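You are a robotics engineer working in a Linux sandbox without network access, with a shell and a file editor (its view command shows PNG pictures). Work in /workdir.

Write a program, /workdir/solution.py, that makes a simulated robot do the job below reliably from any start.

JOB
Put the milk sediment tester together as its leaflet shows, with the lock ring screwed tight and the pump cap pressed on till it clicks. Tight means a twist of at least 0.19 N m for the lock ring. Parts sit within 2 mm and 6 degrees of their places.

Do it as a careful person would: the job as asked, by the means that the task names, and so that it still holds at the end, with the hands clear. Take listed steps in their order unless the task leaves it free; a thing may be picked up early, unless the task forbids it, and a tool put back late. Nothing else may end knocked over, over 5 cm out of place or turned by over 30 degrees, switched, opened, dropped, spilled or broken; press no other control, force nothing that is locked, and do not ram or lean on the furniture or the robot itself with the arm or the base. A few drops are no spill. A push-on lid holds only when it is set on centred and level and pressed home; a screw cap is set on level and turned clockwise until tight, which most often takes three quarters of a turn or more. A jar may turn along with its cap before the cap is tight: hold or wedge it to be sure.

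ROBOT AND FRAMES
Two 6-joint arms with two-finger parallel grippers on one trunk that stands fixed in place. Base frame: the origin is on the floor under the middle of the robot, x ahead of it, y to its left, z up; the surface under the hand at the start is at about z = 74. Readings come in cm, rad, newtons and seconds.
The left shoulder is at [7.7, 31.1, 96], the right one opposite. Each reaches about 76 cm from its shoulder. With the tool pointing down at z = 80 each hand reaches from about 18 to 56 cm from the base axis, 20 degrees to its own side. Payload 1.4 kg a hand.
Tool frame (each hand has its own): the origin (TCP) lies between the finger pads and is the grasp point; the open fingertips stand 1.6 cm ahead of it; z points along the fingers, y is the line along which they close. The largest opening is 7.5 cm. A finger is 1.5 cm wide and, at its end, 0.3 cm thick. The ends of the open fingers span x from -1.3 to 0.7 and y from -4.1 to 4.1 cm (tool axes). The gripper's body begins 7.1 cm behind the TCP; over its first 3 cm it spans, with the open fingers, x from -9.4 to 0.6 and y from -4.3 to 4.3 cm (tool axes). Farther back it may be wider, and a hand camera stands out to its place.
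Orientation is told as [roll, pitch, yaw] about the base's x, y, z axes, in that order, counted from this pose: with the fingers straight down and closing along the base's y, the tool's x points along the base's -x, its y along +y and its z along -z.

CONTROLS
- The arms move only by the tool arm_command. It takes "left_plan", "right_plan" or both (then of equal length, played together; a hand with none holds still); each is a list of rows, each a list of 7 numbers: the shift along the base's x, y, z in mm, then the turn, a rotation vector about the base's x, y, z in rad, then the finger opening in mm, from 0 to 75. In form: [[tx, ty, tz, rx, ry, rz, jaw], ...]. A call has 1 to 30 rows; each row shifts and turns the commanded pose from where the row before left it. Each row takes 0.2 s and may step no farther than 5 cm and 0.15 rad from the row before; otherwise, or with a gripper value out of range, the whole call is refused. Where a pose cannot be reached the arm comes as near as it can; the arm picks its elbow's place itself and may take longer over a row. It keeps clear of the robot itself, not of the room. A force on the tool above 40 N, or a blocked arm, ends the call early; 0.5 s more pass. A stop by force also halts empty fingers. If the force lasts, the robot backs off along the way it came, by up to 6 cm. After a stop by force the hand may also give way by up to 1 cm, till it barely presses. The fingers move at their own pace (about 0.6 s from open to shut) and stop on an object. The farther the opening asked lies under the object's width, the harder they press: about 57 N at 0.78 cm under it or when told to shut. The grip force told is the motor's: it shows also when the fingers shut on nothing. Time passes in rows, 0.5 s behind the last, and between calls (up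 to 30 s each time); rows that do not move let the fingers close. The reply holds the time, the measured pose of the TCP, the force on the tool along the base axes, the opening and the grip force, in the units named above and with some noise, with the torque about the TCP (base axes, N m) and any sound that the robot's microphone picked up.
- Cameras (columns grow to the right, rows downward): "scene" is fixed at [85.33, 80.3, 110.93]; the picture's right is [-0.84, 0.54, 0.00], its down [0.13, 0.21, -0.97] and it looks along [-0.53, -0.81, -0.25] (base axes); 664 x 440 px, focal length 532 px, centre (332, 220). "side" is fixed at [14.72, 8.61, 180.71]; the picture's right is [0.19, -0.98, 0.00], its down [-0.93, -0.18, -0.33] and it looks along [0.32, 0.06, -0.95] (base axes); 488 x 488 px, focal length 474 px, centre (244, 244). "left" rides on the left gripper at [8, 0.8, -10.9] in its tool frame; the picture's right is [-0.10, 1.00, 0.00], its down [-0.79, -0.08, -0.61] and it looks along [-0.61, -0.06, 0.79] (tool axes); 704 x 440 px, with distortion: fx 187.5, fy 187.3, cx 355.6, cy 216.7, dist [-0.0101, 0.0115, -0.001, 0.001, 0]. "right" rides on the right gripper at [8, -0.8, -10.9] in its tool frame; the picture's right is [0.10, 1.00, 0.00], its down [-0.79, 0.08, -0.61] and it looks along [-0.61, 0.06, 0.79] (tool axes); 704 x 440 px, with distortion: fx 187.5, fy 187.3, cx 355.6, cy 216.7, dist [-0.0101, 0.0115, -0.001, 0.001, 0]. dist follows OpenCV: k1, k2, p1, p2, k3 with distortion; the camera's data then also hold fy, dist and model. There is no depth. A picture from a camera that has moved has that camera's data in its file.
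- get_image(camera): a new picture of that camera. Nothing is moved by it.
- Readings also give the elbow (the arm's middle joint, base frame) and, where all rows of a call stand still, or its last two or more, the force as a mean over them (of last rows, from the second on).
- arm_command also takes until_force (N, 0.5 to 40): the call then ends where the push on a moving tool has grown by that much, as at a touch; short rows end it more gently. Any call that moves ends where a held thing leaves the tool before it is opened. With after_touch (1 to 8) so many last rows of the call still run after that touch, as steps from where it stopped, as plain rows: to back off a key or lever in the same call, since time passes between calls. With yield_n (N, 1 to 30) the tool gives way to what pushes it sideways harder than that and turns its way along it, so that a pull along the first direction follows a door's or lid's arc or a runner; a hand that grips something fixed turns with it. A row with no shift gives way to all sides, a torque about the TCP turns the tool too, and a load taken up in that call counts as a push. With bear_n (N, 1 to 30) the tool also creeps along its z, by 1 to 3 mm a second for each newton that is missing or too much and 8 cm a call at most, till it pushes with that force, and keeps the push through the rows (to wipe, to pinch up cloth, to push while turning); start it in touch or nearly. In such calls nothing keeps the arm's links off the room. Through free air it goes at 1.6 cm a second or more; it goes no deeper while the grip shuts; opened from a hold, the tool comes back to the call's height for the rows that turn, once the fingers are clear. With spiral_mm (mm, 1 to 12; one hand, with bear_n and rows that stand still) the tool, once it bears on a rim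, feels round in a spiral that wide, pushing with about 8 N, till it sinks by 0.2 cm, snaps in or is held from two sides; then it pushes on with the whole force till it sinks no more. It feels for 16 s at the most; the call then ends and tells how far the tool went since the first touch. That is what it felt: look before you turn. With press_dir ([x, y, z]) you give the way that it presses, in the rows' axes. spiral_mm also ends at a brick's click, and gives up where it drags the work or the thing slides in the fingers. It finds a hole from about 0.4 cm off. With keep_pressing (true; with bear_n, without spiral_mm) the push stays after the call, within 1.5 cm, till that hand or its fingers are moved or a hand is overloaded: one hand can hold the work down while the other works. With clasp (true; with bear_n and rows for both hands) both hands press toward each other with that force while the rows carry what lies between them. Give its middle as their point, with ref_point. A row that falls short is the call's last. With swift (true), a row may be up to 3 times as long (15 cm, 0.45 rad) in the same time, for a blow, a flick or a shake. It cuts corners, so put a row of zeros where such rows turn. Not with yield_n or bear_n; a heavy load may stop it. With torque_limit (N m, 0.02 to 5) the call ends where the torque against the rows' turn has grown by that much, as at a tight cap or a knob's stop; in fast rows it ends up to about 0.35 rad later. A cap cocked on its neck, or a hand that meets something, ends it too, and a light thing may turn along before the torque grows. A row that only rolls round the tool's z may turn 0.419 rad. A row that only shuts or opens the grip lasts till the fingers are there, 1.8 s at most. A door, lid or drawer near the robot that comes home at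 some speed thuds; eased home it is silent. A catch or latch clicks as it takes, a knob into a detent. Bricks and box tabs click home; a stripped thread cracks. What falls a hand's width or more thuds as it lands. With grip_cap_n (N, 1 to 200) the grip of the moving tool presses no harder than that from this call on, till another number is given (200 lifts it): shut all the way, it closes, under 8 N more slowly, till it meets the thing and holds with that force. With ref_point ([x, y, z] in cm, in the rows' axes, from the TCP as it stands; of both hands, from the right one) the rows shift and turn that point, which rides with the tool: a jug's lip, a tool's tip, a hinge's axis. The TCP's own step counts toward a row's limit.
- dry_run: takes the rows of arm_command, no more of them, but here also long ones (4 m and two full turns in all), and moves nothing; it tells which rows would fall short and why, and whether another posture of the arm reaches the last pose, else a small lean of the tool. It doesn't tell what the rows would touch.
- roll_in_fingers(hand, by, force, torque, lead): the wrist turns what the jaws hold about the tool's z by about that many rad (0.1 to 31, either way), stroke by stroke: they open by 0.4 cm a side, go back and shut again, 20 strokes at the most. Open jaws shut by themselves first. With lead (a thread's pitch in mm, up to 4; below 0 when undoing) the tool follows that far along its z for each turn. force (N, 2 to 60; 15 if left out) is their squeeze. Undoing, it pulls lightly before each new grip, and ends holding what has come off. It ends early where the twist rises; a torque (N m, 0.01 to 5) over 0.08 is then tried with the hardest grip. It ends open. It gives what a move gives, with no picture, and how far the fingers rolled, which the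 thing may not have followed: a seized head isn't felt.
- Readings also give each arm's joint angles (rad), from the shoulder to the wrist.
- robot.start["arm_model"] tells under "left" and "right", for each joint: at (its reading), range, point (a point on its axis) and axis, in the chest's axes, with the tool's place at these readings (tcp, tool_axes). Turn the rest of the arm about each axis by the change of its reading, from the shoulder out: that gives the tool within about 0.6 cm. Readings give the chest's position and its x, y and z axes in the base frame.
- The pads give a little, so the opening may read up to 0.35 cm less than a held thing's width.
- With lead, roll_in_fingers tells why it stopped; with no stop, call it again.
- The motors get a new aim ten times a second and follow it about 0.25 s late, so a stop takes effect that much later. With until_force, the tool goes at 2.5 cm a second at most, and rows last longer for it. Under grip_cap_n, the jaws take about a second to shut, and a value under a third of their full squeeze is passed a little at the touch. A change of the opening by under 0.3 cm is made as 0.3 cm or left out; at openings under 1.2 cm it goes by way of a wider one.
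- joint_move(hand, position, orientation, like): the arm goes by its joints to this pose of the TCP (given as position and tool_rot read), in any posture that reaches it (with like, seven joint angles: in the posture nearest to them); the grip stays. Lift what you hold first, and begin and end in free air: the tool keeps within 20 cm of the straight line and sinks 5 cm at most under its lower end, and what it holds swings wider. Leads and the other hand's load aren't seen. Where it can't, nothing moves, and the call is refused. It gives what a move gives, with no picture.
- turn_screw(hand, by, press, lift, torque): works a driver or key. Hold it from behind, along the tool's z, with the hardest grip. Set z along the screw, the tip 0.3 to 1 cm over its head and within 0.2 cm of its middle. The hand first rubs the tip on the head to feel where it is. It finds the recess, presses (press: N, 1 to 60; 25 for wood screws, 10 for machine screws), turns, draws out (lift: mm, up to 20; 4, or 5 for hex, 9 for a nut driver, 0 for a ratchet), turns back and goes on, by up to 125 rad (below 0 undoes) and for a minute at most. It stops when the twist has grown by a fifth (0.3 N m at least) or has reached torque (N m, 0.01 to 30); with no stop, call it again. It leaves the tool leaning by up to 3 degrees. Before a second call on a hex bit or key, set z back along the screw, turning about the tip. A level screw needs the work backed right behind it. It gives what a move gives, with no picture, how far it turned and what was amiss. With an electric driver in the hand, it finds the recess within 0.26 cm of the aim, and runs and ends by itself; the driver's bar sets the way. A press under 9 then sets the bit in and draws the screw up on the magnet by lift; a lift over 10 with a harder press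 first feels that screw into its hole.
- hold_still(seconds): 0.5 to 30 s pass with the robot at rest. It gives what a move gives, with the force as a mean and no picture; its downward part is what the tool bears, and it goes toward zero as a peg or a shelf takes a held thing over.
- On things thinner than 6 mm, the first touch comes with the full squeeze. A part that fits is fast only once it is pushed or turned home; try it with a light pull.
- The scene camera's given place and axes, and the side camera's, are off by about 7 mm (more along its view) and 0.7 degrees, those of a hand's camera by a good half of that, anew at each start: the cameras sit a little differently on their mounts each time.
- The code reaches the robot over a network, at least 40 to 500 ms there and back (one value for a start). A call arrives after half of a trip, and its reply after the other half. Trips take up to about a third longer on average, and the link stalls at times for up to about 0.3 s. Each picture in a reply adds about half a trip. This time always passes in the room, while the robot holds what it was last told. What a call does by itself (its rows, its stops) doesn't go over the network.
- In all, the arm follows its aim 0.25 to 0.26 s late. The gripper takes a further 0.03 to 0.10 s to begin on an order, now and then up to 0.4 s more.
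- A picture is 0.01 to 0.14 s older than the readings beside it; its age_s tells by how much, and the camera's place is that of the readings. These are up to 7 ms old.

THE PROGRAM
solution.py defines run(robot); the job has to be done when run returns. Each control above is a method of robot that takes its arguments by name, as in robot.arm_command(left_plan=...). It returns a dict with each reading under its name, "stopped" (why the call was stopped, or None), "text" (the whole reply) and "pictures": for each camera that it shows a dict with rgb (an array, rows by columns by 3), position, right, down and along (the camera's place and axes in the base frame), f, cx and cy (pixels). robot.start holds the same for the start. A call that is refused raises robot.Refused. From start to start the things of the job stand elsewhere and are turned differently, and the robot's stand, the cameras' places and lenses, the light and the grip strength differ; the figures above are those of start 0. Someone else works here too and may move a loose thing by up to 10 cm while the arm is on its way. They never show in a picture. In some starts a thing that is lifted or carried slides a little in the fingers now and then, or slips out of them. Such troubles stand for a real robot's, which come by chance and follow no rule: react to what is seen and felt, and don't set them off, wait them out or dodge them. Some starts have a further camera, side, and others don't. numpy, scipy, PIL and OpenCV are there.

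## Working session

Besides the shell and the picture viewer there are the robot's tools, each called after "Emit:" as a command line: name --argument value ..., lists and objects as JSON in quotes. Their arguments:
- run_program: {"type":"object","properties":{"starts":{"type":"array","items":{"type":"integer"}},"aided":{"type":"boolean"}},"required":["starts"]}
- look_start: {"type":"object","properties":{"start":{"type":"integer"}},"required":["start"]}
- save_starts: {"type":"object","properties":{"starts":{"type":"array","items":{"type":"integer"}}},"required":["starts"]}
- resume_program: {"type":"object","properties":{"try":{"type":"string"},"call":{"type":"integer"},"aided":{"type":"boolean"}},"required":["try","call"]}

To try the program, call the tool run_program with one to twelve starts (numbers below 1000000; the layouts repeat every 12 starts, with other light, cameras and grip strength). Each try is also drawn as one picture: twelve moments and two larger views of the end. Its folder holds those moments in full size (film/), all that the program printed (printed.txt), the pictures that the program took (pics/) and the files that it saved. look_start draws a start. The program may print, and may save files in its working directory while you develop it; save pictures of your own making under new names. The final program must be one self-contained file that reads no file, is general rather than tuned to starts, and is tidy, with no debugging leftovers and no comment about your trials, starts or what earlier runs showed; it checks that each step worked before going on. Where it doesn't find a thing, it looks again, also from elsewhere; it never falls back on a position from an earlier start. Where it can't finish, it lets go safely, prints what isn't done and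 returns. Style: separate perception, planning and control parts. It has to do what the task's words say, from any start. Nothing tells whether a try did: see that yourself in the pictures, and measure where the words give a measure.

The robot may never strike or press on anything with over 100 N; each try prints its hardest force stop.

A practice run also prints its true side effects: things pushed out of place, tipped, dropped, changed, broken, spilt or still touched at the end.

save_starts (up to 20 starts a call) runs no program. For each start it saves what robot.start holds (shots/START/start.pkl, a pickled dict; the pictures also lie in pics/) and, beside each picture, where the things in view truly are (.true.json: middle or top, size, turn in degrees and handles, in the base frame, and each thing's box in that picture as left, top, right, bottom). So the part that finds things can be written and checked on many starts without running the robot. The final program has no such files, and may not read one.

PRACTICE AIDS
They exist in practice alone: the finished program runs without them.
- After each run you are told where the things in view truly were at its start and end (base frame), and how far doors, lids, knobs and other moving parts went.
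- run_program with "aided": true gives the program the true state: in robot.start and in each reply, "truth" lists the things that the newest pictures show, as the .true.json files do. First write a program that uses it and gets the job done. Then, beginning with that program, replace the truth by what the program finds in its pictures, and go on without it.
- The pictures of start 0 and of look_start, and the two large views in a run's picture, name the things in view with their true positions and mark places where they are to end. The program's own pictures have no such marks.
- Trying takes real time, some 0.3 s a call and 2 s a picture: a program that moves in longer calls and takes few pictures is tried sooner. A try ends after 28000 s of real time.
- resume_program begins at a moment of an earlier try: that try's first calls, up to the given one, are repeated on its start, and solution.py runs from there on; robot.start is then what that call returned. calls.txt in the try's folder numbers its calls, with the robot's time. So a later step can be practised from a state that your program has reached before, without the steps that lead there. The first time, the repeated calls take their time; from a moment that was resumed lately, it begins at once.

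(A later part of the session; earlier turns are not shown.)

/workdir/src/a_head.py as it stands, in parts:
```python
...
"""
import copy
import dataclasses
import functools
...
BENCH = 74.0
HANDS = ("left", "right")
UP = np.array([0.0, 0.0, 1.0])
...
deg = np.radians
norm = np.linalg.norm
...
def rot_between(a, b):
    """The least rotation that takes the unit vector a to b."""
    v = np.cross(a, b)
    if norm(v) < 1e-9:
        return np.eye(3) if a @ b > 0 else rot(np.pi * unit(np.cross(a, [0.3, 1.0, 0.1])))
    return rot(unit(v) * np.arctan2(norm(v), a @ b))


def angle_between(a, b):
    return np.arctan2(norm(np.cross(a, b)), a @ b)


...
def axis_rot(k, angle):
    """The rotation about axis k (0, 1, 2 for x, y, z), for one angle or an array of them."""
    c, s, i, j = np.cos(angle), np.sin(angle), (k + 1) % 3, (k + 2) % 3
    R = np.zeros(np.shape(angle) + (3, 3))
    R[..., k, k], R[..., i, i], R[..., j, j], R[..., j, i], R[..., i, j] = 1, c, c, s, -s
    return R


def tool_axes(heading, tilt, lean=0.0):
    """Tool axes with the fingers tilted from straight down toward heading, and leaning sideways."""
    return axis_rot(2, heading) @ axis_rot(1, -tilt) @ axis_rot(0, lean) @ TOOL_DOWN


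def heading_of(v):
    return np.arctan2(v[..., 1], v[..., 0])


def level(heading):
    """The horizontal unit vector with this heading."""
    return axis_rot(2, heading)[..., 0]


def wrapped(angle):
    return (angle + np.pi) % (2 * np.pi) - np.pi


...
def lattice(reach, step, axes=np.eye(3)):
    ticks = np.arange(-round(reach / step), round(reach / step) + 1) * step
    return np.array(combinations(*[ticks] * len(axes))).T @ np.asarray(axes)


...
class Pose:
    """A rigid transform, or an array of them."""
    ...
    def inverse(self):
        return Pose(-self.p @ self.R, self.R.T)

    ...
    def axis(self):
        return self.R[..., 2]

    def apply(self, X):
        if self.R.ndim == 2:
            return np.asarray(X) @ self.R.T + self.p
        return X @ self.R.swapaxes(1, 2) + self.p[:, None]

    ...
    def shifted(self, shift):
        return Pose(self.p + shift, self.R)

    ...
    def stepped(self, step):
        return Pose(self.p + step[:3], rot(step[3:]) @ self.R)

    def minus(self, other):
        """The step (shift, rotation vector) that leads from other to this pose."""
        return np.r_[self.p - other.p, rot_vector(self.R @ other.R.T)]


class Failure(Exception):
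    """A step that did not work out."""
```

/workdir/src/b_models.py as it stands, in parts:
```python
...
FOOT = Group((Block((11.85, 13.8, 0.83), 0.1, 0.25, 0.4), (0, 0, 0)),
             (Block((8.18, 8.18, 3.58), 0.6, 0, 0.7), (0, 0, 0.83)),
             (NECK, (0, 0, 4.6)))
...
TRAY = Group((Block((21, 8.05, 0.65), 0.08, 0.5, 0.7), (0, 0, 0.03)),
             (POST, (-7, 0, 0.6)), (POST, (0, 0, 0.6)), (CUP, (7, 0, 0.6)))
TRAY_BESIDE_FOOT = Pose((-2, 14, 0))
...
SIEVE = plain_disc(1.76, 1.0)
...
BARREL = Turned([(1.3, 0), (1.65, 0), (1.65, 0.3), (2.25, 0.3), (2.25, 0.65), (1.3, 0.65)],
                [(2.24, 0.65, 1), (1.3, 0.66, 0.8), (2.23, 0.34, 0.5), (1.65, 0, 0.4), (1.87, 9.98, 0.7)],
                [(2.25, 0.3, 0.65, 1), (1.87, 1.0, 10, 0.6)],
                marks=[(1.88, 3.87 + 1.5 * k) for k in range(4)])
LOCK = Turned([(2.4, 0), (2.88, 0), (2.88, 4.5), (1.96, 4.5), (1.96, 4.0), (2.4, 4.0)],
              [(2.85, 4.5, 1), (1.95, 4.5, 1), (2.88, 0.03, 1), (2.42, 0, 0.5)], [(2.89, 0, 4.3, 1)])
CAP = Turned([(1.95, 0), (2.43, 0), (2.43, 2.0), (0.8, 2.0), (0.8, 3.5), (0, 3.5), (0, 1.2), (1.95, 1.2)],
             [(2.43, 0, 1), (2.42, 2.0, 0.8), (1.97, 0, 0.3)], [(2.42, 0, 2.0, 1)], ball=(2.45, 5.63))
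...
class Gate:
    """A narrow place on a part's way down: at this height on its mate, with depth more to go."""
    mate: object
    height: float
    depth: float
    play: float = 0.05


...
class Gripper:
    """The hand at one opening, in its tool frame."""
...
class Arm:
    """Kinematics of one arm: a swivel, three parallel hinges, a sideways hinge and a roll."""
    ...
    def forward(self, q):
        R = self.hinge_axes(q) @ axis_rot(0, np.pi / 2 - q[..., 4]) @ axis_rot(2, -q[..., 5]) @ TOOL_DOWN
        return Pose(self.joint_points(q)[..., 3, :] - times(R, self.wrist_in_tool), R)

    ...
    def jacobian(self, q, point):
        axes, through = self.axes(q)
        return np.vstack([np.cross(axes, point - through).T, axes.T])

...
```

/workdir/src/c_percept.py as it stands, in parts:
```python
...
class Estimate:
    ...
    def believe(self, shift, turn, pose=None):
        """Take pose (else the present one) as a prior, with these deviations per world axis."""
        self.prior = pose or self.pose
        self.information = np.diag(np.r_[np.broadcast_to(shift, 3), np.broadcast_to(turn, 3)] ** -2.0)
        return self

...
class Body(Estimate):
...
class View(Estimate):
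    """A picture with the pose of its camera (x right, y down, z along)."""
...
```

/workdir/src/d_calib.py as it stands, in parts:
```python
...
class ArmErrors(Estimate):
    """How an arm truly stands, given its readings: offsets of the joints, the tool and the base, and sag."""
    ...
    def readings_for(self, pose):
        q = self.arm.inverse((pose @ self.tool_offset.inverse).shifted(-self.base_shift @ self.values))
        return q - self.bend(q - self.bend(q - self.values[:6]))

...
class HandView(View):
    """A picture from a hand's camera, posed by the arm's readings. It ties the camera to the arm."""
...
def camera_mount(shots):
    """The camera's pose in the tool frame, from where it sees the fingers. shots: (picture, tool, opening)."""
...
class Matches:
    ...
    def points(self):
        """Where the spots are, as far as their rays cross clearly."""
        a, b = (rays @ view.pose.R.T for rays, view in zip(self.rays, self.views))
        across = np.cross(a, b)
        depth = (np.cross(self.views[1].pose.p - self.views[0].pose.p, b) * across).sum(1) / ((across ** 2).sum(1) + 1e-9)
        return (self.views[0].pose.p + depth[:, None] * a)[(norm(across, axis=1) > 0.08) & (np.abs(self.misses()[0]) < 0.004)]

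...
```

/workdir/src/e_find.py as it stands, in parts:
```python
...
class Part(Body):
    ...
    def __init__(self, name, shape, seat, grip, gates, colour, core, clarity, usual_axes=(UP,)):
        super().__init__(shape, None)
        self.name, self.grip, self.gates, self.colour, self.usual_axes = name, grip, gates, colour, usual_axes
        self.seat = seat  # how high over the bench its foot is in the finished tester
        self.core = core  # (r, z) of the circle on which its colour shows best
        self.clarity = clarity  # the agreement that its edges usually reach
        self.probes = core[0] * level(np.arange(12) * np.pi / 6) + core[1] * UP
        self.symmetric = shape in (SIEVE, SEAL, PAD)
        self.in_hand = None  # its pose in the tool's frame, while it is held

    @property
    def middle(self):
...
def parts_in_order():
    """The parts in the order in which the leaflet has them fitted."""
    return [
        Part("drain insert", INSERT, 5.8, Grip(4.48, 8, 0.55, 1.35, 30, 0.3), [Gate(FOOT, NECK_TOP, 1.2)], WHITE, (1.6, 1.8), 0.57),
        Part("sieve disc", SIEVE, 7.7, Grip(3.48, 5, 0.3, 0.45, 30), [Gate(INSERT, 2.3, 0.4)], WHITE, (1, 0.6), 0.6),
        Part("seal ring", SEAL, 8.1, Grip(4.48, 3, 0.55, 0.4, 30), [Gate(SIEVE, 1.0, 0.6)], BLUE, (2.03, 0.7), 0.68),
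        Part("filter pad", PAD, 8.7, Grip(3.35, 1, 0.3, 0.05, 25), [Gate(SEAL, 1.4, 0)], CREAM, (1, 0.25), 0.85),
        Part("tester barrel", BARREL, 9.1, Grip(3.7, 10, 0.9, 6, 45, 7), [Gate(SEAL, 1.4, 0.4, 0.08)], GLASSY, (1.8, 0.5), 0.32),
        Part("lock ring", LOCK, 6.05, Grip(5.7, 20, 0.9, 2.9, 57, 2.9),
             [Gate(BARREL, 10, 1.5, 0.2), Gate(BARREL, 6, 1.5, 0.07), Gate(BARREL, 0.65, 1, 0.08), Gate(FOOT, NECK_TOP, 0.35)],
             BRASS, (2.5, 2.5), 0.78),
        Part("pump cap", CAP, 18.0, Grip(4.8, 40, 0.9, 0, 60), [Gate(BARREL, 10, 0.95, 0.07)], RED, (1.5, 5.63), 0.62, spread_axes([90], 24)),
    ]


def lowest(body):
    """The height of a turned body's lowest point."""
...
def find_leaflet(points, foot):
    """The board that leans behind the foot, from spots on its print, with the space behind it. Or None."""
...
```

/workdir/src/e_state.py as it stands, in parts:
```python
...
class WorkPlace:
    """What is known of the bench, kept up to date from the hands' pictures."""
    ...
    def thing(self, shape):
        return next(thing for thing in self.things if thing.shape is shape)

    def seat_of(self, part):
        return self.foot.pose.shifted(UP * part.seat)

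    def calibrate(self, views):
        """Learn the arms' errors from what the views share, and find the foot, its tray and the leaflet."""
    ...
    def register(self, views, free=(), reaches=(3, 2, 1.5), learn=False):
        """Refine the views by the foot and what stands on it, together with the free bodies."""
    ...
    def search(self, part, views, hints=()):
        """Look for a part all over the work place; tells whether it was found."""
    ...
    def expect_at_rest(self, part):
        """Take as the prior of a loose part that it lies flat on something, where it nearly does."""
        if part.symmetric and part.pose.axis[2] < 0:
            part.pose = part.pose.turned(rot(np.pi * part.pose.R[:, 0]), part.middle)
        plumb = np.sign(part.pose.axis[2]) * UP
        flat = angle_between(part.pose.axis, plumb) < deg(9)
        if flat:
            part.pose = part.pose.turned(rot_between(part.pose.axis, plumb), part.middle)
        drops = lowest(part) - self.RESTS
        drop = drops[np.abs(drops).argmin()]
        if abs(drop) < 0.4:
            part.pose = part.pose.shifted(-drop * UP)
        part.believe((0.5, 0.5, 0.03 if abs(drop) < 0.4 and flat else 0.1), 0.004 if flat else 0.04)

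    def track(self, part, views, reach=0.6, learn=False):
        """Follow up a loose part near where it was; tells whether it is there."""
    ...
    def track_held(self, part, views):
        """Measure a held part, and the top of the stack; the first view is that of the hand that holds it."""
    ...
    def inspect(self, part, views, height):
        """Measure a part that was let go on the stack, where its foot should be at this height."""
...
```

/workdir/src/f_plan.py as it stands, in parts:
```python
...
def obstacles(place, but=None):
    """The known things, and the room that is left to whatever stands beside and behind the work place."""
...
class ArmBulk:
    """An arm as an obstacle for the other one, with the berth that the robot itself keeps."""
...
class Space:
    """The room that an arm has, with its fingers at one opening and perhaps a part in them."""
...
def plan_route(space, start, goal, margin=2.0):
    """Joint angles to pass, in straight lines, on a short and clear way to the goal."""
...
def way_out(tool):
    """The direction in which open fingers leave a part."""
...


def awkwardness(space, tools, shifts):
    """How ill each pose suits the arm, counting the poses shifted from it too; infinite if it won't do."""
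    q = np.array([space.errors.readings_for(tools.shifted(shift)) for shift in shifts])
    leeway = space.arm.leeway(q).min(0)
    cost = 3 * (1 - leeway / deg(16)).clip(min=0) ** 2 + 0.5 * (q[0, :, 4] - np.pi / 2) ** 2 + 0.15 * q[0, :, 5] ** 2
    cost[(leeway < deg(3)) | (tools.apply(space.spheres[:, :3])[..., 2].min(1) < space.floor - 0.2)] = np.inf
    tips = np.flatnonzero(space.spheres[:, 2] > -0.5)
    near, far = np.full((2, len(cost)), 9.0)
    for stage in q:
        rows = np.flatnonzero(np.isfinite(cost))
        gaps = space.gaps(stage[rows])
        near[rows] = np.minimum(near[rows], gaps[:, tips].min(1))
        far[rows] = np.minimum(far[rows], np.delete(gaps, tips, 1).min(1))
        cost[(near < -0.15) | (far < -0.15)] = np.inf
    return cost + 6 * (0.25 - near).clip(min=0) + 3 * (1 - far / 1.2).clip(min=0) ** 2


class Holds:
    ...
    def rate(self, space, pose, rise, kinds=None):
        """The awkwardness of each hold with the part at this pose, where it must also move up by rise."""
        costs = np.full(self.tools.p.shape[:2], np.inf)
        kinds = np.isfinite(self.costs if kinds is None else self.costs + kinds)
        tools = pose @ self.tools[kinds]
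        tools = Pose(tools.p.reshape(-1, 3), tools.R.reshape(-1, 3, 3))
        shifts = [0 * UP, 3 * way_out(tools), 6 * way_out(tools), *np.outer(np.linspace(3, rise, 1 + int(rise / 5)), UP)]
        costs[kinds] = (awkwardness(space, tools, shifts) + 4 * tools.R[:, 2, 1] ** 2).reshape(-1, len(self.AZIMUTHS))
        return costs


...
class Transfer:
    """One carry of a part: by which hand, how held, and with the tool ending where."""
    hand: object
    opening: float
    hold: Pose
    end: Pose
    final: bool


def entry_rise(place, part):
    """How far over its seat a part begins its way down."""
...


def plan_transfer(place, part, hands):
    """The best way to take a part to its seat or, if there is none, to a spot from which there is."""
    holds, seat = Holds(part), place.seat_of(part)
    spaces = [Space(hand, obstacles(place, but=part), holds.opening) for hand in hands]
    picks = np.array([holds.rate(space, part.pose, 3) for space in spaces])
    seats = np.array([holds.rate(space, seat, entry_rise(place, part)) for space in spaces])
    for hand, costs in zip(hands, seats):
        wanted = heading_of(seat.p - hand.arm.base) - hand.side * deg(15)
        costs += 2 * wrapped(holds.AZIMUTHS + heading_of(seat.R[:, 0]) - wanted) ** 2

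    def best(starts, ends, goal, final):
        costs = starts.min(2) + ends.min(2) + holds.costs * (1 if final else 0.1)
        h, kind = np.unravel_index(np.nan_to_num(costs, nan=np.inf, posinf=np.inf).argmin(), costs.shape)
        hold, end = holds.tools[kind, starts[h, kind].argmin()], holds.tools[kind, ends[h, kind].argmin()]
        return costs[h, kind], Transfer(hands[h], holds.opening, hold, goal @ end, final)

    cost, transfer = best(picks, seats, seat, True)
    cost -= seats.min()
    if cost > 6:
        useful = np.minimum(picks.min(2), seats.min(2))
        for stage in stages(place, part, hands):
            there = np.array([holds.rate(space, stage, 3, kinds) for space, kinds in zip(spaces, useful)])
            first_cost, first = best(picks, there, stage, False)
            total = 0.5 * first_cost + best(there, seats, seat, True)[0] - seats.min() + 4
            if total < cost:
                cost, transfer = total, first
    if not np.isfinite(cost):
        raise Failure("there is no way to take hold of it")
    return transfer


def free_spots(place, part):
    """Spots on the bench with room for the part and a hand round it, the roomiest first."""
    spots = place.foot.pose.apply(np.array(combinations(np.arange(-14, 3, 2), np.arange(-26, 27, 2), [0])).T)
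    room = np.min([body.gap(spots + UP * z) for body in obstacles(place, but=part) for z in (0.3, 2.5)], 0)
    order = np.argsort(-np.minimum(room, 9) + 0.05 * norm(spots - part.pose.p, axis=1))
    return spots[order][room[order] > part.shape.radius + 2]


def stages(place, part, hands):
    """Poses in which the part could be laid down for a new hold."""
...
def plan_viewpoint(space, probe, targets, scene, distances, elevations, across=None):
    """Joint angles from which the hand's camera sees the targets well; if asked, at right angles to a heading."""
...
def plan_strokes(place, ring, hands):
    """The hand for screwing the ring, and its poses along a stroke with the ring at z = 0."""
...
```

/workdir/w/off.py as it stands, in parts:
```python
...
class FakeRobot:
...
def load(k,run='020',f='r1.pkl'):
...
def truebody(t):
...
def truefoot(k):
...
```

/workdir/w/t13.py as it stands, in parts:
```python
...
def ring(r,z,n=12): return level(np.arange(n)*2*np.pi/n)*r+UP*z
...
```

```bash
cd /workdir; python3 - <<'E'
s=open('src/b_models.py').read()
s=s.replace('''    """A narrow place on a part's way down: at this height on its mate, with depth more to go."""
    mate: object
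    height: float
    depth: float
    play: float = 0.05
''','''    """A narrow place on a part's way down: own (a height on the part) passes height on its mate, and depth more."""
    mate: object
    height: float
    depth: float
    play: float = 0.05
    own: float = 0.0
''')
open('src/b_models.py','w').write(s)
s=open('src/e_find.py').read()
s=s.replace('Gate(BARREL, 6, 1.5, 0.07)','Gate(BARREL, 10, 1.5, 0.07, 4)')
open('src/e_find.py','w').write(s)
s=open('src/e_state.py').read()
s=s.replace('part.pose.axis[2] < 0:','part.pose.axis[2] < -0.3:')
open('src/e_state.py','w').write(s)
s=open('src/a_head.py').read()
s=s.replace('import copy\n','')
open('src/a_head.py','w').write(s)
s=open('src/f_plan.py').read()
s=s.replace('''    """One carry of a part: by which hand, how held, and with the tool ending where."""
    hand: object
    opening: float
    hold: Pose
    end: Pose
    final: bool
''','''    """One carry of a part: by which hand, how held, and to its seat or else to a stage."""
    hand: object
    opening: float
    hold: Pose
    stage: Pose
''')
s=s.replace('''        wanted = heading_of(seat.p - hand.arm.base) - hand.side * deg(15)
        costs += 2 * wrapped(holds.AZIMUTHS + heading_of(seat.R[:, 0]) - wanted) ** 2

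    def best(starts, ends, goal, final):
        costs = starts.min(2) + ends.min(2) + holds.costs * (1 if final else 0.1)
        h, kind = np.unravel_index(np.nan_to_num(costs, nan=np.inf, posinf=np.inf).argmin(), costs.shape)
        hold, end = holds.tools[kind, starts[h, kind].argmin()], holds.tools[kind, ends[h, kind].argmin()]
        return costs[h, kind], Transfer(hands[h], holds.opening, hold, goal @ end, final)

    cost, transfer = best(picks, seats, seat, True)
''','''        costs += crowding(hand, (seat @ holds.tools))

    def best(starts, ends, stage=None):
        costs = starts.min(2) + ends.min(2) + holds.costs * (1 if stage is None else 0.1)
        h, kind = np.unravel_index(costs.argmin(), costs.shape)
        return costs[h, kind], Transfer(hands[h], holds.opening, holds.tools[kind, starts[h, kind].argmin()], stage)

    if not np.isfinite(seats.min()):
        raise Failure("no hand can reach its seat")
    cost, transfer = best(picks, seats)
''')
s=s.replace('best(picks, there, stage, False)','best(picks, there, stage)').replace('best(there, seats, seat, True)[0]','best(there, seats)[0]')
s=s.replace('''def plan_transfer(''','''def crowding(hand, tools):
    """A cost for tool poses at the tester that leave the other hand no good view from the side."""
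    wanted = heading_of(tools.p - hand.arm.base) - hand.side * deg(15)
    return 2 * wrapped(heading_of(tools.R[..., 1]) - np.pi / 2 - wanted) ** 2


def plan_transfer(''')
s=s.replace('''def free_spots(''','''def plan_setting(space, hand, part, goals, rise):
    """The tool pose that best sets a held part at one of the goals, turned anyhow about its own axis."""
    spins = Pose(np.zeros((72, 3)), axis_rot(2, deg(np.arange(0, 360, 5))))
    options = [goal @ spins @ part.in_hand.inverse for goal in goals]
    tools = Pose(np.vstack([o.p for o in options]), np.vstack([o.R for o in options]))
    costs = awkwardness(space, tools, access(tools, rise), 0.35) + 4 * tools.R[:, 2, 1] ** 2 + crowding(hand, tools)
    if not np.isfinite(costs.min()):
        raise Failure("it can't be set down as it is held")
    return tools[costs.argmin()]


def free_spots(''')
s=s.replace('''def awkwardness(space, tools, shifts):''','''def access(tools, rise):
    """Shifts from a tool's pose at a part along the ways in and out: with open fingers, and up with the part."""
    return [0 * UP, 3 * way_out(tools), 6 * way_out(tools), *np.outer(np.linspace(3, rise, 1 + int(rise / 5)), UP)]


def awkwardness(space, tools, shifts, allowance=0.15):''')
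s=s.replace('''< space.floor - 0.2)] = np.inf''','''< space.floor - allowance)] = np.inf''').replace('cost[(near < -0.15) | (far < -0.15)] = np.inf','cost[np.minimum(near, far) < -allowance] = np.inf')
s=s.replace('''        shifts = [0 * UP, 3 * way_out(tools), 6 * way_out(tools), *np.outer(np.linspace(3, rise, 1 + int(rise / 5)), UP)]
        costs[kinds] = (awkwardness(space, tools, shifts) + 4''','''        costs[kinds] = (awkwardness(space, tools, access(tools, rise)) + 4''')
open('src/f_plan.py','w').write(s)
E
cat > src/g_control.py <<'E'


# ======================================================================================
# Control: the robot's hands
# ======================================================================================

class Link:
    """The line to the robot. It keeps the latest readings and what has been heard."""

    def __init__(self, robot):
        self.robot, self.readings, self.sounds = robot, robot.start, []

    def call(self, name, **arguments):
        try:
            reply = getattr(self.robot, name)(**arguments)
        except self.robot.Refused as refusal:
            raise Failure(f"the robot refused {name}: {refusal}") from None
        self.sounds += [line for line in reply["text"].splitlines() if line.startswith("heard")]
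        if "left_position" in reply:
            self.readings = reply
        return reply

    def rest(self, seconds=0.5):
        self.call("hold_still", seconds=seconds)

    def tool(self, name):
        roll, pitch, yaw = self.readings[name + "_tool_rot"]
        return Pose(self.readings[name + "_position"], tool_axes(yaw, -pitch, roll))


def paced(arm, curve, speed):
    """Joint angles for the rows of a move along a curve that starts and ends gently; speed is in cm a row."""
    curve = np.vstack([np.linspace(a, b, 6, endpoint=False) for a, b in zip(curve, curve[1:])] + [curve[-1]])
    tools = arm.forward(curve)
    steps = np.array([tools[k + 1].minus(tools[k]) for k in range(len(curve) - 1)])
    effort = np.maximum(norm(steps[:, :3], axis=1) / speed, norm(steps[:, 3:], axis=1) / min(0.11, 0.06 * speed))
    effort = np.r_[0, np.cumsum(effort + 1e-9)]
    n = int(np.ceil(effort[-1])) + (2 if effort[-1] > 2 else 0)
    pace = np.minimum(np.minimum(np.arange(n) + 1, n - np.arange(n)), 3)
    at = np.r_[0, np.cumsum(pace)] / pace.sum() * effort[-1]
    return np.stack([np.interp(at, effort, joint) for joint in curve.T], 1)


class Hand:
    """One arm with its gripper and camera. Poses are true ones; joints are as the robot reads them."""
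    DEAD_BAND = deg([0.14, 0.22, 0.12, 0.14, 0.13, 0.12])  # how far a motor trails its command, to either side
    BACKLASH = deg([0.18, 0, 0, 0, 0.2, 0])  # how far a link trails its motor
    SLIM = 1.5  # the opening at which idle fingers are least in the way

    def __init__(self, link, name):
        start = link.readings
        self.link, self.name, self.side = link, name, 1 if name == "left" else -1
        self.arm = Arm(start["arm_model"][name], np.array(start["chest position"]))
        self.first_shot = start["pictures"][name], link.tool(name), self.opening
        self.stated_mount = link.tool(name).inverse @ View(start["pictures"][name]).pose
        self.errors = ArmErrors(self.arm, self.stated_mount)
        self.jaw, self.trail, self.slack = 7.5, np.zeros(6), np.zeros(6)
        self.motors, self.heeded = self.arm.inverse(link.tool(name)), start
        self.other = self.load = None

    def reading(self, what):
        return np.array(self.link.readings[f"{self.name}_{what}"], float)

    @property
    def opening(self):
        return float(self.reading("opening"))

    def heed(self, tool):
        """Take in a new reading of the tool's pose."""
        motors = self.arm.inverse(tool)
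        self.slack = (self.slack + motors - self.motors).clip(-self.BACKLASH, self.BACKLASH)
        self.motors, self.heeded = motors, self.link.readings

    @property
    def joints(self):
        if self.heeded is not self.link.readings:
            self.heed(self.link.tool(self.name))
        return self.motors - self.slack

    @property
    def pose(self):
        return self.errors.tool(self.joints)

    def picture(self):
        picture = self.link.call("get_image", camera=self.name)["pictures"][self.name]
        self.heed(self.link.tool(self.name))
        self.heed(View(picture).pose @ self.stated_mount.inverse)
        return picture

    def view(self, picture=None):
        other = Body(Gripper(self.other.opening), self.other.pose)
        return HandView(picture or self.picture(), self.errors, self.joints, Gripper(self.opening), [other])

    def calibrate_camera(self):
        self.set_jaw(self.SLIM)
        self.errors.mount = camera_mount([self.first_shot, (self.picture(), self.arm.forward(self.motors), self.opening)])

    def send(self, path, pause=0, **options):
        """Shift the command along a path of joint angles. Gives the reason of a stop, if there is one."""
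        poses = self.arm.forward(np.array(path))
        rows = [poses[k + 1].minus(poses[k]) * np.repeat([10, 1], 3) for k in range(len(path) - 1)] + [np.zeros(6)] * pause
        for first in range(0, len(rows), 30):
            plan = [[*row.tolist(), 10 * self.jaw] for row in rows[first:first + 30]]
            stopped = self.link.call("arm_command", **{self.name + "_plan": plan}, **options)["stopped"]
            if stopped:
                self.trail = np.zeros(6)
                return stopped

    def follow(self, curve, speed, **options):
        """Move along a curve of joint angles, making up for the joints' dead bands and backlash."""
        path = paced(self.arm, np.vstack([self.joints, curve]), speed)
        trails, slacks = [self.trail], [self.slack]
        for step in np.diff(path, axis=0):
            slacks.append((slacks[-1] + 20 * step).clip(-self.BACKLASH, self.BACKLASH))
            trails.append((trails[-1] + 6 * (step + slacks[-1] - slacks[-2])).clip(-self.DEAD_BAND, self.DEAD_BAND))
        self.trail = trails[-1]
        return self.send(path + trails + slacks, **options)

    def move(self, curve, speed=3.0, pause=0):
        stopped = self.follow(curve, speed, pause=pause)
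        if stopped:
            raise Failure(f"the {self.name} arm was stopped: {stopped}")
        if self.load is not None and not self.holds(self.load):
            raise Failure("it slipped out of the fingers")

    def glide(self, goal, speed=1.0):
        """Move the tool to a pose in a straight line."""
        start = self.pose
        step = goal.minus(start)
        shares = np.linspace(0, 1, 2 + int(norm(step[:3]) / 2))[1:]
        self.move([self.errors.readings_for(start.stepped(share * step)) for share in shares], speed, pause=3)

    def settle(self, goal, tolerance=0.05, speed=1.0):
        """Glide to a pose, and correct until the readings show the tool there."""
        for _ in range(4):
            miss = goal.minus(self.pose)
            if norm(miss[:3]) < tolerance and norm(miss[3:]) < 0.01:
                break
            self.glide(goal, speed)

    def await_fingers(self):
        for _ in range(10):
            before = self.opening
            self.link.rest()
            if abs(self.opening - before) < 0.03:
                break

    def set_jaw(self, opening):
        opening = float(min(opening, 7.5))
        if abs(opening - self.jaw) > 0.01:
            options = {"grip_cap_n": 20} if opening < self.jaw else {}
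            self.jaw = opening
            self.send([self.joints], pause=3, **options)
            self.await_fingers()

    def shut(self, force):
        self.jaw = 0.0
        self.send([self.joints], pause=5, grip_cap_n=force)
        self.await_fingers()

    def holds(self, part):
        return -0.45 < self.opening - part.grip.width < 0.35
E
cat > src/h_job.py <<'E'


# ======================================================================================
# Control: the job
# ======================================================================================

class Assembler:
    # Poses from which the left hand takes in the bench: x, y, z, heading, tilt, lean. The right one mirrors them.
    SURVEY = [(31, 29, 96, 15, 10, 0), (37, 27, 92, -20, 28, -15), (36, 15, 92, 25, 15, 10),
              (33, 6, 94, -10, 16, 0), (37, 9, 93, -55, 30, 15), (30, 18, 99, -20, 35, -10)]
    PARKED = (29, 33, 99, 0, 12, 0)
    ATTEMPTS = 7
    HOVER = 0.3  # how far over a gate a part is lined up
    TWIST = 0.6  # N m

    def __init__(self, robot):
        self.link, self.place = Link(robot), WorkPlace()
        self.hands = left, right = [Hand(self.link, name) for name in HANDS]
        left.other, right.other = right, left
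        self.views = []  # taken since anything was last moved

    # ---- moving about

    def space(self, hand, other_joints=None):
        """The room for a hand; it stays over the height of any part whose place is unknown."""
        unknown = [max(part.shape.height, 2 * part.shape.radius) for part in self.place.parts if part.pose is None]
        other = ArmBulk(hand.other, hand.other.joints if other_joints is None else other_joints)
        return Space(hand, [*obstacles(self.place, hand.load), other], hand.opening, hand.load, BENCH + max([0, *unknown]))

    def travel(self, hand, goal):
        if isinstance(goal, Pose):
            goal = hand.errors.readings_for(goal)
        if np.abs(goal - hand.joints).max() < 0.03:
            return
        for joints in plan_route(self.space(hand), hand.joints, goal):
            hand.move([joints])
            if norm(hand.pose.p - hand.errors.tool(joints).p) > 1.0:
                hand.move([joints])
            if norm(hand.pose.p - hand.errors.tool(joints).p) > 2.0:
                raise Failure(f"the {hand.name} arm did not get where it was sent")

    def take_station(self, hand, station):
        x, y, z, heading, tilt, lean = station
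        self.travel(hand, Pose((x, hand.side * y, z), tool_axes(deg(hand.side * heading), deg(tilt), deg(hand.side * lean))))

    def park(self, hand):
        self.take_station(hand, self.PARKED)

    def look(self, hand):
        self.link.rest()
        return hand.view()

    # ---- finding things

    def survey(self):
        for hand in self.hands:
            hand.calibrate_camera()
            self.park(hand)
        for shift in ((0, 0, 0), (3, -4, 3)):
            for hand in self.hands:
                for station in self.SURVEY:
                    self.take_station(hand, np.add(station, (*shift, 0, 0, 0)))
                    self.views.append(self.look(hand))
                self.park(hand)
            if self.place.calibrate(self.views):
                break
        else:
            raise Failure("the tester's foot was not found")
        for part in sorted(self.place.parts, key=lambda part: (part.shape is SIEVE, -part.clarity)):
            self.place.search(part, self.views)

    def look_at(self, point):
        """Take in the surroundings of a point with each hand that can."""
        for hand in self.hands:
            self.park(hand.other)
            hand.set_jaw(hand.SLIM)
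            try:
                probe = hand.view(hand.first_shot[0])
                joints = plan_viewpoint(self.space(hand), probe, point + lattice(2, 2), self.place.things, [20, 25, 32, 40], [45, 60, 32])
            except Failure:
                continue
            self.travel(hand, joints)
            self.views.append(self.look(hand))
            self.place.register(self.views[-1:], reaches=(4, 2, 1.5), learn=True)

    def seek(self, part, hint=None):
        """Find a part: look where it is suspected, else all over the work place."""
        place, visited = self.place, []
        regions = list(place.foot.pose.apply([(-6, 0, 1), (-3, -20, 1), (-3, 20, 1), (8, -8, 1), (8, 10, 1), (-12, -12, 1), (-12, 12, 1)]))
        suspect = hint
        while True:
            if self.views:
                merit, pose = place.search(part, self.views, [] if hint is None else [hint])
                if part.pose is not None:
                    return
                suspect = pose.apply(UP * part.core[1]) if merit > 0.35 else None
            if suspect is None or sum(norm(suspect - point) < 4 for point in visited):
                if not regions:
                    raise Failure("it was not found")
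                suspect = regions.pop(0)
            visited.append(suspect)
            self.look_at(suspect)

    # ---- picking and setting down

    def pick(self, part, transfer):
        hand, planned = transfer.hand, part.pose
        self.park(hand.other)
        grasp = planned @ transfer.hold
        hand.set_jaw(transfer.opening)
        self.travel(hand, grasp.shifted(6 * way_out(grasp)))
        for distance, reach in ((2.5, 1.5), (0.0, 0.6), (0.0, 0.3), (0.0, 0.3)):
            view = self.look(hand)
            if not self.place.track(part, [view], reach, learn=reach > 0.5):
                part.last_seen, part.pose, self.views = part.middle, None, []
                self.back_off(hand, 6)
                raise Failure("it is no longer where it was seen")
            if norm(part.pose.p - planned.p) > 1.2 or angle_between(part.pose.axis, planned.axis) > deg(10):
                self.back_off(hand, 6)
                raise Failure("it lies otherwise than it seemed")
            grasp = part.pose @ transfer.hold
            miss = grasp.shifted(distance * way_out(grasp)).minus(view.tool)
            if norm(miss[:2]) < 0.12 and abs(miss[2]) < 0.07:
                break
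            hand.settle(hand.pose.stepped(miss), 0.06 + 0.05 * distance)
        self.views, hand.load, part.in_hand = [], part, hand.pose.inverse @ part.pose
        hand.shut(part.grip.force)
        if not hand.holds(part):
            raise Failure("the fingers missed it")
        part.in_hand.p[1] = 0
        hand.glide(hand.pose.shifted(3 * UP))
        self.measure_held(hand, [hand])

    def measure_held(self, hand, lookers):
        views = [looker.view() for looker in lookers]
        if self.place.track_held(hand.load, views) < 0.4:
            raise Failure("it is not in the fingers as it should be")
        return views[0].tool

    def back_off(self, hand, distance):
        hand.glide(hand.pose.shifted(distance * way_out(hand.pose)), 1.5)

    def let_go(self, hand):
        part, hand.load = hand.load, None
        part.pose = hand.pose @ part.in_hand
        hand.set_jaw(max(hand.opening, part.grip.width) + 1.3)
        self.back_off(hand, 4)

    def setting(self, hand, goals, rise):
        space = Space(hand, obstacles(self.place, hand.load), hand.load.grip.width + 1.3)
        return plan_setting(space, hand, hand.load, goals, rise)

    def set_down(self, hand, goals):
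        """Lay the held part on the bench."""
        part = hand.load
        self.park(hand.other)
        end = self.setting(hand, goals, 3)
        self.travel(hand, end.shifted(3 * UP))
        for height in (0.6, -0.1):
            tool = self.measure_held(hand, [hand])
            goal = Body(part.shape, end @ part.in_hand)
            hand.glide(hand.pose.stepped(end.shifted(UP * (BENCH + height - lowest(goal))).minus(tool)))
        self.let_go(hand)

    # ---- fitting

    def bring_over(self, hand):
        """Carry the held part over its seat and have the other hand watch from the side. Gives the tool's axes."""
        part, watcher = hand.load, hand.other
        rise = entry_rise(self.place, part)
        end = self.setting(hand, [self.place.seat_of(part)], rise)
        self.travel(hand, end.shifted(rise * UP))
        part.pose = hand.pose @ part.in_hand
        watcher.set_jaw(watcher.SLIM)
        sweep = [hand.errors.readings_for(end.shifted(shift)) for shift in access(end, rise)]
        targets = self.place.foot.pose.apply([2.3 * level(k) + UP * z for k in range(6) for z in (part.seat, part.seat + rise - 2)])
        loose = [thing for thing in self.place.parts if thing is not part and thing not in self.place.stack and thing.pose is not None]
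        joints = plan_viewpoint(self.space(watcher, sweep), watcher.view(watcher.first_shot[0]), targets, loose,
                                [18, 21, 24, 28], [24, 14, 35], heading_of(end.R[:, 1]) - np.pi / 2)
        self.travel(watcher, joints)
        self.place.register([self.look(watcher), hand.view()], reaches=(4, 2, 1.5), learn=True)
        return end.R

    def pass_gate(self, hand, gate, axes):
        """Line the held part up over a gate and lower it through. Gives the tool's axes, as righted."""
        part, mate = hand.load, self.place.thing(gate.mate)

        def measure():
            tool = self.measure_held(hand, [hand, hand.other])
            return tool, part.pose.apply(UP * gate.own) - mate.pose.apply(UP * gate.height)

        for _ in range(3):
            for _ in range(8):
                tool, offset = measure()
                if angle_between(axes @ part.in_hand.axis, UP) > deg(1.2):
                    axes = rot_between(axes @ part.in_hand.axis, UP) @ axes
                if norm(offset[:2]) < gate.play and offset[2] < self.HOVER + 0.2 and angle_between(part.pose.axis, UP) < deg(2):
                    break
                goal = Pose(mate.pose.apply(UP * gate.height) + UP * self.HOVER - axes @ part.in_hand.apply(UP * gate.own), axes)
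                hand.settle(hand.pose.stepped(goal.minus(tool)), 0.6 * gate.play)
            sent, start = offset[2] + gate.depth + 0.1, offset[2]
            hand.glide(hand.pose.shifted(-offset * (1, 1, 0) - sent * UP), 0.3)
            for _ in range(4):
                _, offset = measure()
                if offset[2] < -0.55 * gate.depth if gate.depth else offset[2] < 0.2 and norm(offset[:2]) < 1.4 * gate.play:
                    return axes
                push = np.clip(0.5 - (sent - start + offset[2]), 0, 0.15)
                hand.glide(hand.pose.shifted(-offset * (1, 1, 0) - push * UP), 0.3)
                sent += push
            hand.glide(hand.pose.shifted(sent * UP), 0.5)
        raise Failure("it does not go in")

    def fit_in(self, hand):
        part, axes = hand.load, self.bring_over(hand)
        for gate in part.gates:
            axes = self.pass_gate(hand, gate, axes)
        if part.shape is CAP:
            self.press(hand)
        self.let_go(hand)
        if self.place.inspect(part, [self.look(hand), hand.other.view()], part.seat) < 0.5:
            part.last_seen, part.pose = self.place.seat_of(part).p + UP, None
            raise Failure("it is not on the tester")
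        offset = part.pose.p - self.place.seat_of(part).p
        if norm(offset[:2]) > 0.19 or offset[2] > (1.15 if part.shape is LOCK else 0.15) or angle_between(part.pose.axis, UP) > deg(4):
            raise Failure("it does not sit properly")
        if part.shape is LOCK:
            self.screw(part)
        else:
            part.pose = self.place.seat_of(part).shifted(offset * (1, 1, 0))
        self.place.stack.append(part)

    def screw(self, ring):
        """Turn the ring clockwise, stroke by stroke, until it is down and the twist rises."""
        hand, stroke = plan_strokes(self.place, ring, self.hands)
        self.park(hand.other)
        hand.set_jaw(7.5)
        start = stroke[0].shifted(UP * (ring.pose.p[2] - BENCH))
        self.travel(hand, start.shifted(6 * way_out(start)))
        for count in range(30):
            view = self.look(hand)
            self.place.register([view], reaches=(4, 2))
            self.place.register([view], [ring.believe((0.03, 0.03, 0.2), 0.01)], learn=count == 0)
            height = ring.pose.p[2] - BENCH
            hand.settle(hand.pose.stepped(stroke[0].shifted(UP * height).minus(view.tool)), 0.1)
            hand.shut(25)
            if not hand.holds(ring):
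                hand.set_jaw(7.5)
                continue
            arc = hand.errors.readings_for(stroke.shifted(UP * (height - 0.1)))
            stopped = hand.follow(arc[1:], 1.5, torque_limit=self.TWIST)
            hand.set_jaw(7.5)
            if stopped and height < ring.seat + 0.15:
                self.back_off(hand, 6)
                return
            reached = norm(arc - hand.joints, axis=1).argmin()
            hand.move(arc[reached::-1], 2.0)
        self.back_off(hand, 6)
        raise Failure("it does not come tight")

    def press(self, hand):
        """Push the held cap straight down until it clicks, by setting the command beyond it."""
        joints, heard = hand.joints, len(self.link.sounds)
        compliance = hand.arm.jacobian(joints + hand.errors.values[:6], hand.load.pose.p)[2] * -0.01 / hand.arm.STIFFNESS
        force = 0
        for more in (5, 2, 2, 2, 2, 2, 2, 2):
            stopped = hand.send(paced(hand.arm, joints + np.outer([force, force + more], compliance), 0.8), pause=2)
            force = 0 if stopped else force + more
            if stopped or len(self.link.sounds) > heard:
                break
        if force:
            hand.send(paced(hand.arm, joints + np.outer([force, 0], compliance), 1.5), pause=2)
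        if len(self.link.sounds) == heard:
            raise Failure("it did not click")

    # ---- the sequence

    def install(self, part):
        """Fit one part, starting afresh from wherever it is after anything that goes wrong."""
        for _ in range(self.ATTEMPTS):
            try:
                self.free_hands()
                for lost in (p for p in self.place.parts if p.pose is None):
                    self.seek(lost, lost.last_seen)
                transfer = plan_transfer(self.place, part, self.hands)
                self.pick(part, transfer)
                if transfer.stage is not None:
                    self.set_down(transfer.hand, [transfer.stage])
                    continue
                self.fit_in(transfer.hand)
                return
            except Failure as failure:
                print(f"{part.name}: {failure}")
        raise Failure(f"the {part.name} could not be fitted")

    def free_hands(self):
        """Lay down what a hand still holds, and note what one has lost."""
        for hand in self.hands:
            part = hand.load
            if part is None:
                continue
            if hand.holds(part):
                hand.glide(hand.pose.shifted(3 * UP))
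                self.set_down(hand, list(stages(self.place, part, [hand])))
            else:
                self.let_go(hand)
                part.last_seen, part.pose = part.middle * (1, 1, 0) + UP * (BENCH + 2), None

    def run(self):
        try:
            self.survey()
            for part in self.place.parts:
                self.install(part)
        except Failure as failure:
            print(f"Not finished: {failure}. Not fitted:", ", ".join(p.name for p in self.place.parts if p not in self.place.stack))
        self.free_hands()
        for hand in self.hands:
            self.park(hand)


def run(robot):
    Assembler(robot).run()
E
python3 - <<'E'
s=open('/workdir/src/e_find.py').read()
s=s.replace("        self.in_hand = None  # its pose in the tool's frame, while it is held\n","        self.in_hand = None  # its pose in the tool's frame, while it is held\n        self.last_seen = None  # where to begin a search for it\n")
open('/workdir/src/e_find.py','w').write(s)
E
cat > w/t20.py <<'E'
# offline: plan all transfers on the 12 layouts from true poses
from off import *
class H0: pass
def setup(k):
    E_,views,truth,M,bodies=pickle.load(open(f'/workdir/w/cache/fit_{k}.pkl','rb'))
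    start,V,T=pickle.load(open(f'/workdir/runs/020_start{k}/r1.pkl','rb'))
    A=Assembler(FakeRobot(start))
    for h,e in zip(A.hands,E_): h.errors=e
    P=A.place;P.foot=Body(FOOT,truefoot(k));P.tray=Body(TRAY,P.foot.pose@TRAY_BESIDE_FOOT)
    P.leaflet=find_leaflet(np.vstack([m.points() for m in M]),P.foot)
    T.update({t['name']:t for t in start['truth']})
    for p in P.parts:
        t=T[p.name];b=truebody(t)
        if b is None:
            ax=axis_rot(1,deg(t['tilt'])*np.sign(t['centre'][0]-P.tray.pose.p[0]))@UP;b=Body(SIEVE,Pose(np.array(t['centre'])-.5*ax,rot_between(UP,ax)))
        p.pose=b.pose
    return A
def desc(T): return 'hd%.0f tilt%.0f lean%.0f'%(np.degrees(heading_of(T.R[:,1])-np.pi/2),np.degrees(np.arctan2(T.axis@level(heading_of(T.R[:,1])-np.pi/2),-T.axis[2])),np.degrees(np.arcsin(T.R[2,1])))
if __name__=='__main__':
  for k in map(int,sys.argv[1:]):
    A=setup(k);P=A.place;print('layout',k)
    for h in A.hands: h.heed(h.arm.forward(h.errors.readings_for(Pose((29,33*h.side,99),tool_axes(0,deg(12))))))
    for p in P.parts:
      for it in range(3):
        t=time.time()
        try:
            tr=plan_transfer(P,p,A.hands);h=tr.hand;g=p.pose@tr.hold;t1=time.time()-t
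            sp=Space(h,[*obstacles(P),ArmBulk(h.other,h.other.joints)],tr.opening)
            r1=plan_route(sp,h.joints,h.errors.readings_for(g.shifted(6*way_out(g))))
            h.load=p;p.in_hand=tr.hold.inverse;rise=entry_rise(P,p) if tr.stage is None else 3
            end=A.setting(h,[P.seat_of(p) if tr.stage is None else tr.stage],rise)
            sp=Space(h,[*obstacles(P,p),ArmBulk(h.other,h.other.joints)],p.grip.width,p)
            r2=plan_route(sp,h.errors.readings_for(g.shifted(3*UP)),h.errors.readings_for(end.shifted(rise*UP)));h.load=None
            print('  %-13s %-5s pick %s | end %s | legs %d %d stage %s  %.1f/%.1fs'%(p.name,h.name,desc(g),desc(end),len(r1),len(r2),None if tr.stage is None else (tr.stage.p,tr.stage.axis),t1,time.time()-t))
            if tr.stage is not None: p.pose=tr.stage;continue
        except Failure as f: print('  ',p.name,'FAIL',f);h.load=None
        p.pose=P.seat_of(p);P.stack.append(p)
        if p.shape is LOCK:
            try: h,st=plan_strokes(P,p,A.hands);print('     strokes',h.name,desc(st[0]),desc(st[-1]))
            except Failure as f: print('     strokes FAIL')
        break
E
cd w; export OMP_NUM_THREADS=1 OPENBLAS_NUM_THREADS=1; python3 t20.py 5 0 1
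```

```text
layout 5
  drain insert  right pick hd0 tilt30 lean0 | end hd35 tilt30 lean0 | legs 1 2 stage None  0.5/0.6s
  sieve disc    right pick hd40 tilt30 lean0 | end hd35 tilt30 lean0 | legs 1 2 stage None  0.7/0.8s
  seal ring     left  pick hd-20 tilt40 lean0 | end hd-55 tilt40 lean0 | legs 1 2 stage None  0.6/0.7s
  filter pad    right pick hd40 tilt20 lean0 | end hd35 tilt20 lean0 | legs 1 2 stage None  0.8/0.9s
  tester barrel right pick hd-10 tilt45 lean0 | end hd35 tilt45 lean0 | legs 1 2 stage None  0.6/0.8s
  lock ring     left  pick hd-50 tilt56 lean0 | end hd-55 tilt56 lean0 | legs 1 2 stage None  0.8/1.0s
     strokes left hd10 tilt66 lean0 hd-90 tilt66 lean0
  pump cap      right pick hd-81 tilt-28 lean1 | end hd35 tilt62 lean0 | legs 1 2 stage None  0.4/0.6s
layout 0
  drain insert  left  pick hd-10 tilt30 lean0 | end hd-50 tilt30 lean0 | legs 1 2 stage None  0.5/0.6s
  sieve disc    left  pick hd-20 tilt30 lean0 | end hd-50 tilt30 lean0 | legs 1 2 stage None  0.5/0.6s
  seal ring     left  pick hd-40 tilt30 lean0 | end hd-45 tilt30 lean0 | legs 1 2 stage None  0.7/0.8s
  filter pad    left  pick hd-20 tilt30 lean0 | end hd-45 tilt30 lean0 | legs 1 2 stage None  0.5/0.6s
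  tester barrel right pick hd40 tilt45 lean0 | end hd45 tilt45 lean0 | legs 2 2 stage None  0.9/1.0s
  lock ring     left  pick hd-60 tilt56 lean0 | end hd-45 tilt56 lean0 | legs 2 2 stage None  0.6/0.8s
     strokes left hd15 tilt66 lean0 hd-85 tilt66 lean0
  pump cap      right pick hd11 tilt0 lean-1 | end hd45 tilt90 lean0 | legs 2 3 stage None  0.4/1.2s
layout 1
  drain insert  right pick hd20 tilt35 lean0 | end hd35 tilt35 lean0 | legs 1 2 stage None  0.4/0.6s
  sieve disc    right pick hd9 tilt51 lean-5 | end hd35 tilt20 lean0 | legs 1 2 stage None  0.6/0.7s
  seal ring     left  pick hd0 tilt45 lean0 | end hd-55 tilt45 lean0 | legs 2 2 stage None  0.6/0.7s
  filter pad    right pick hd40 tilt20 lean0 | end hd35 tilt20 lean0 | legs 1 2 stage None  0.8/0.9s
  tester barrel right pick hd-10 tilt45 lean0 | end hd35 tilt45 lean0 | legs 1 2 stage None  0.6/0.8s
  lock ring     left  pick hd-50 tilt56 lean0 | end hd-50 tilt56 lean0 | legs 1 2 stage None  0.8/1.0s
     strokes left hd10 tilt66 lean0 hd-90 tilt66 lean0
   pump cap FAIL there is no way to take hold of it
```

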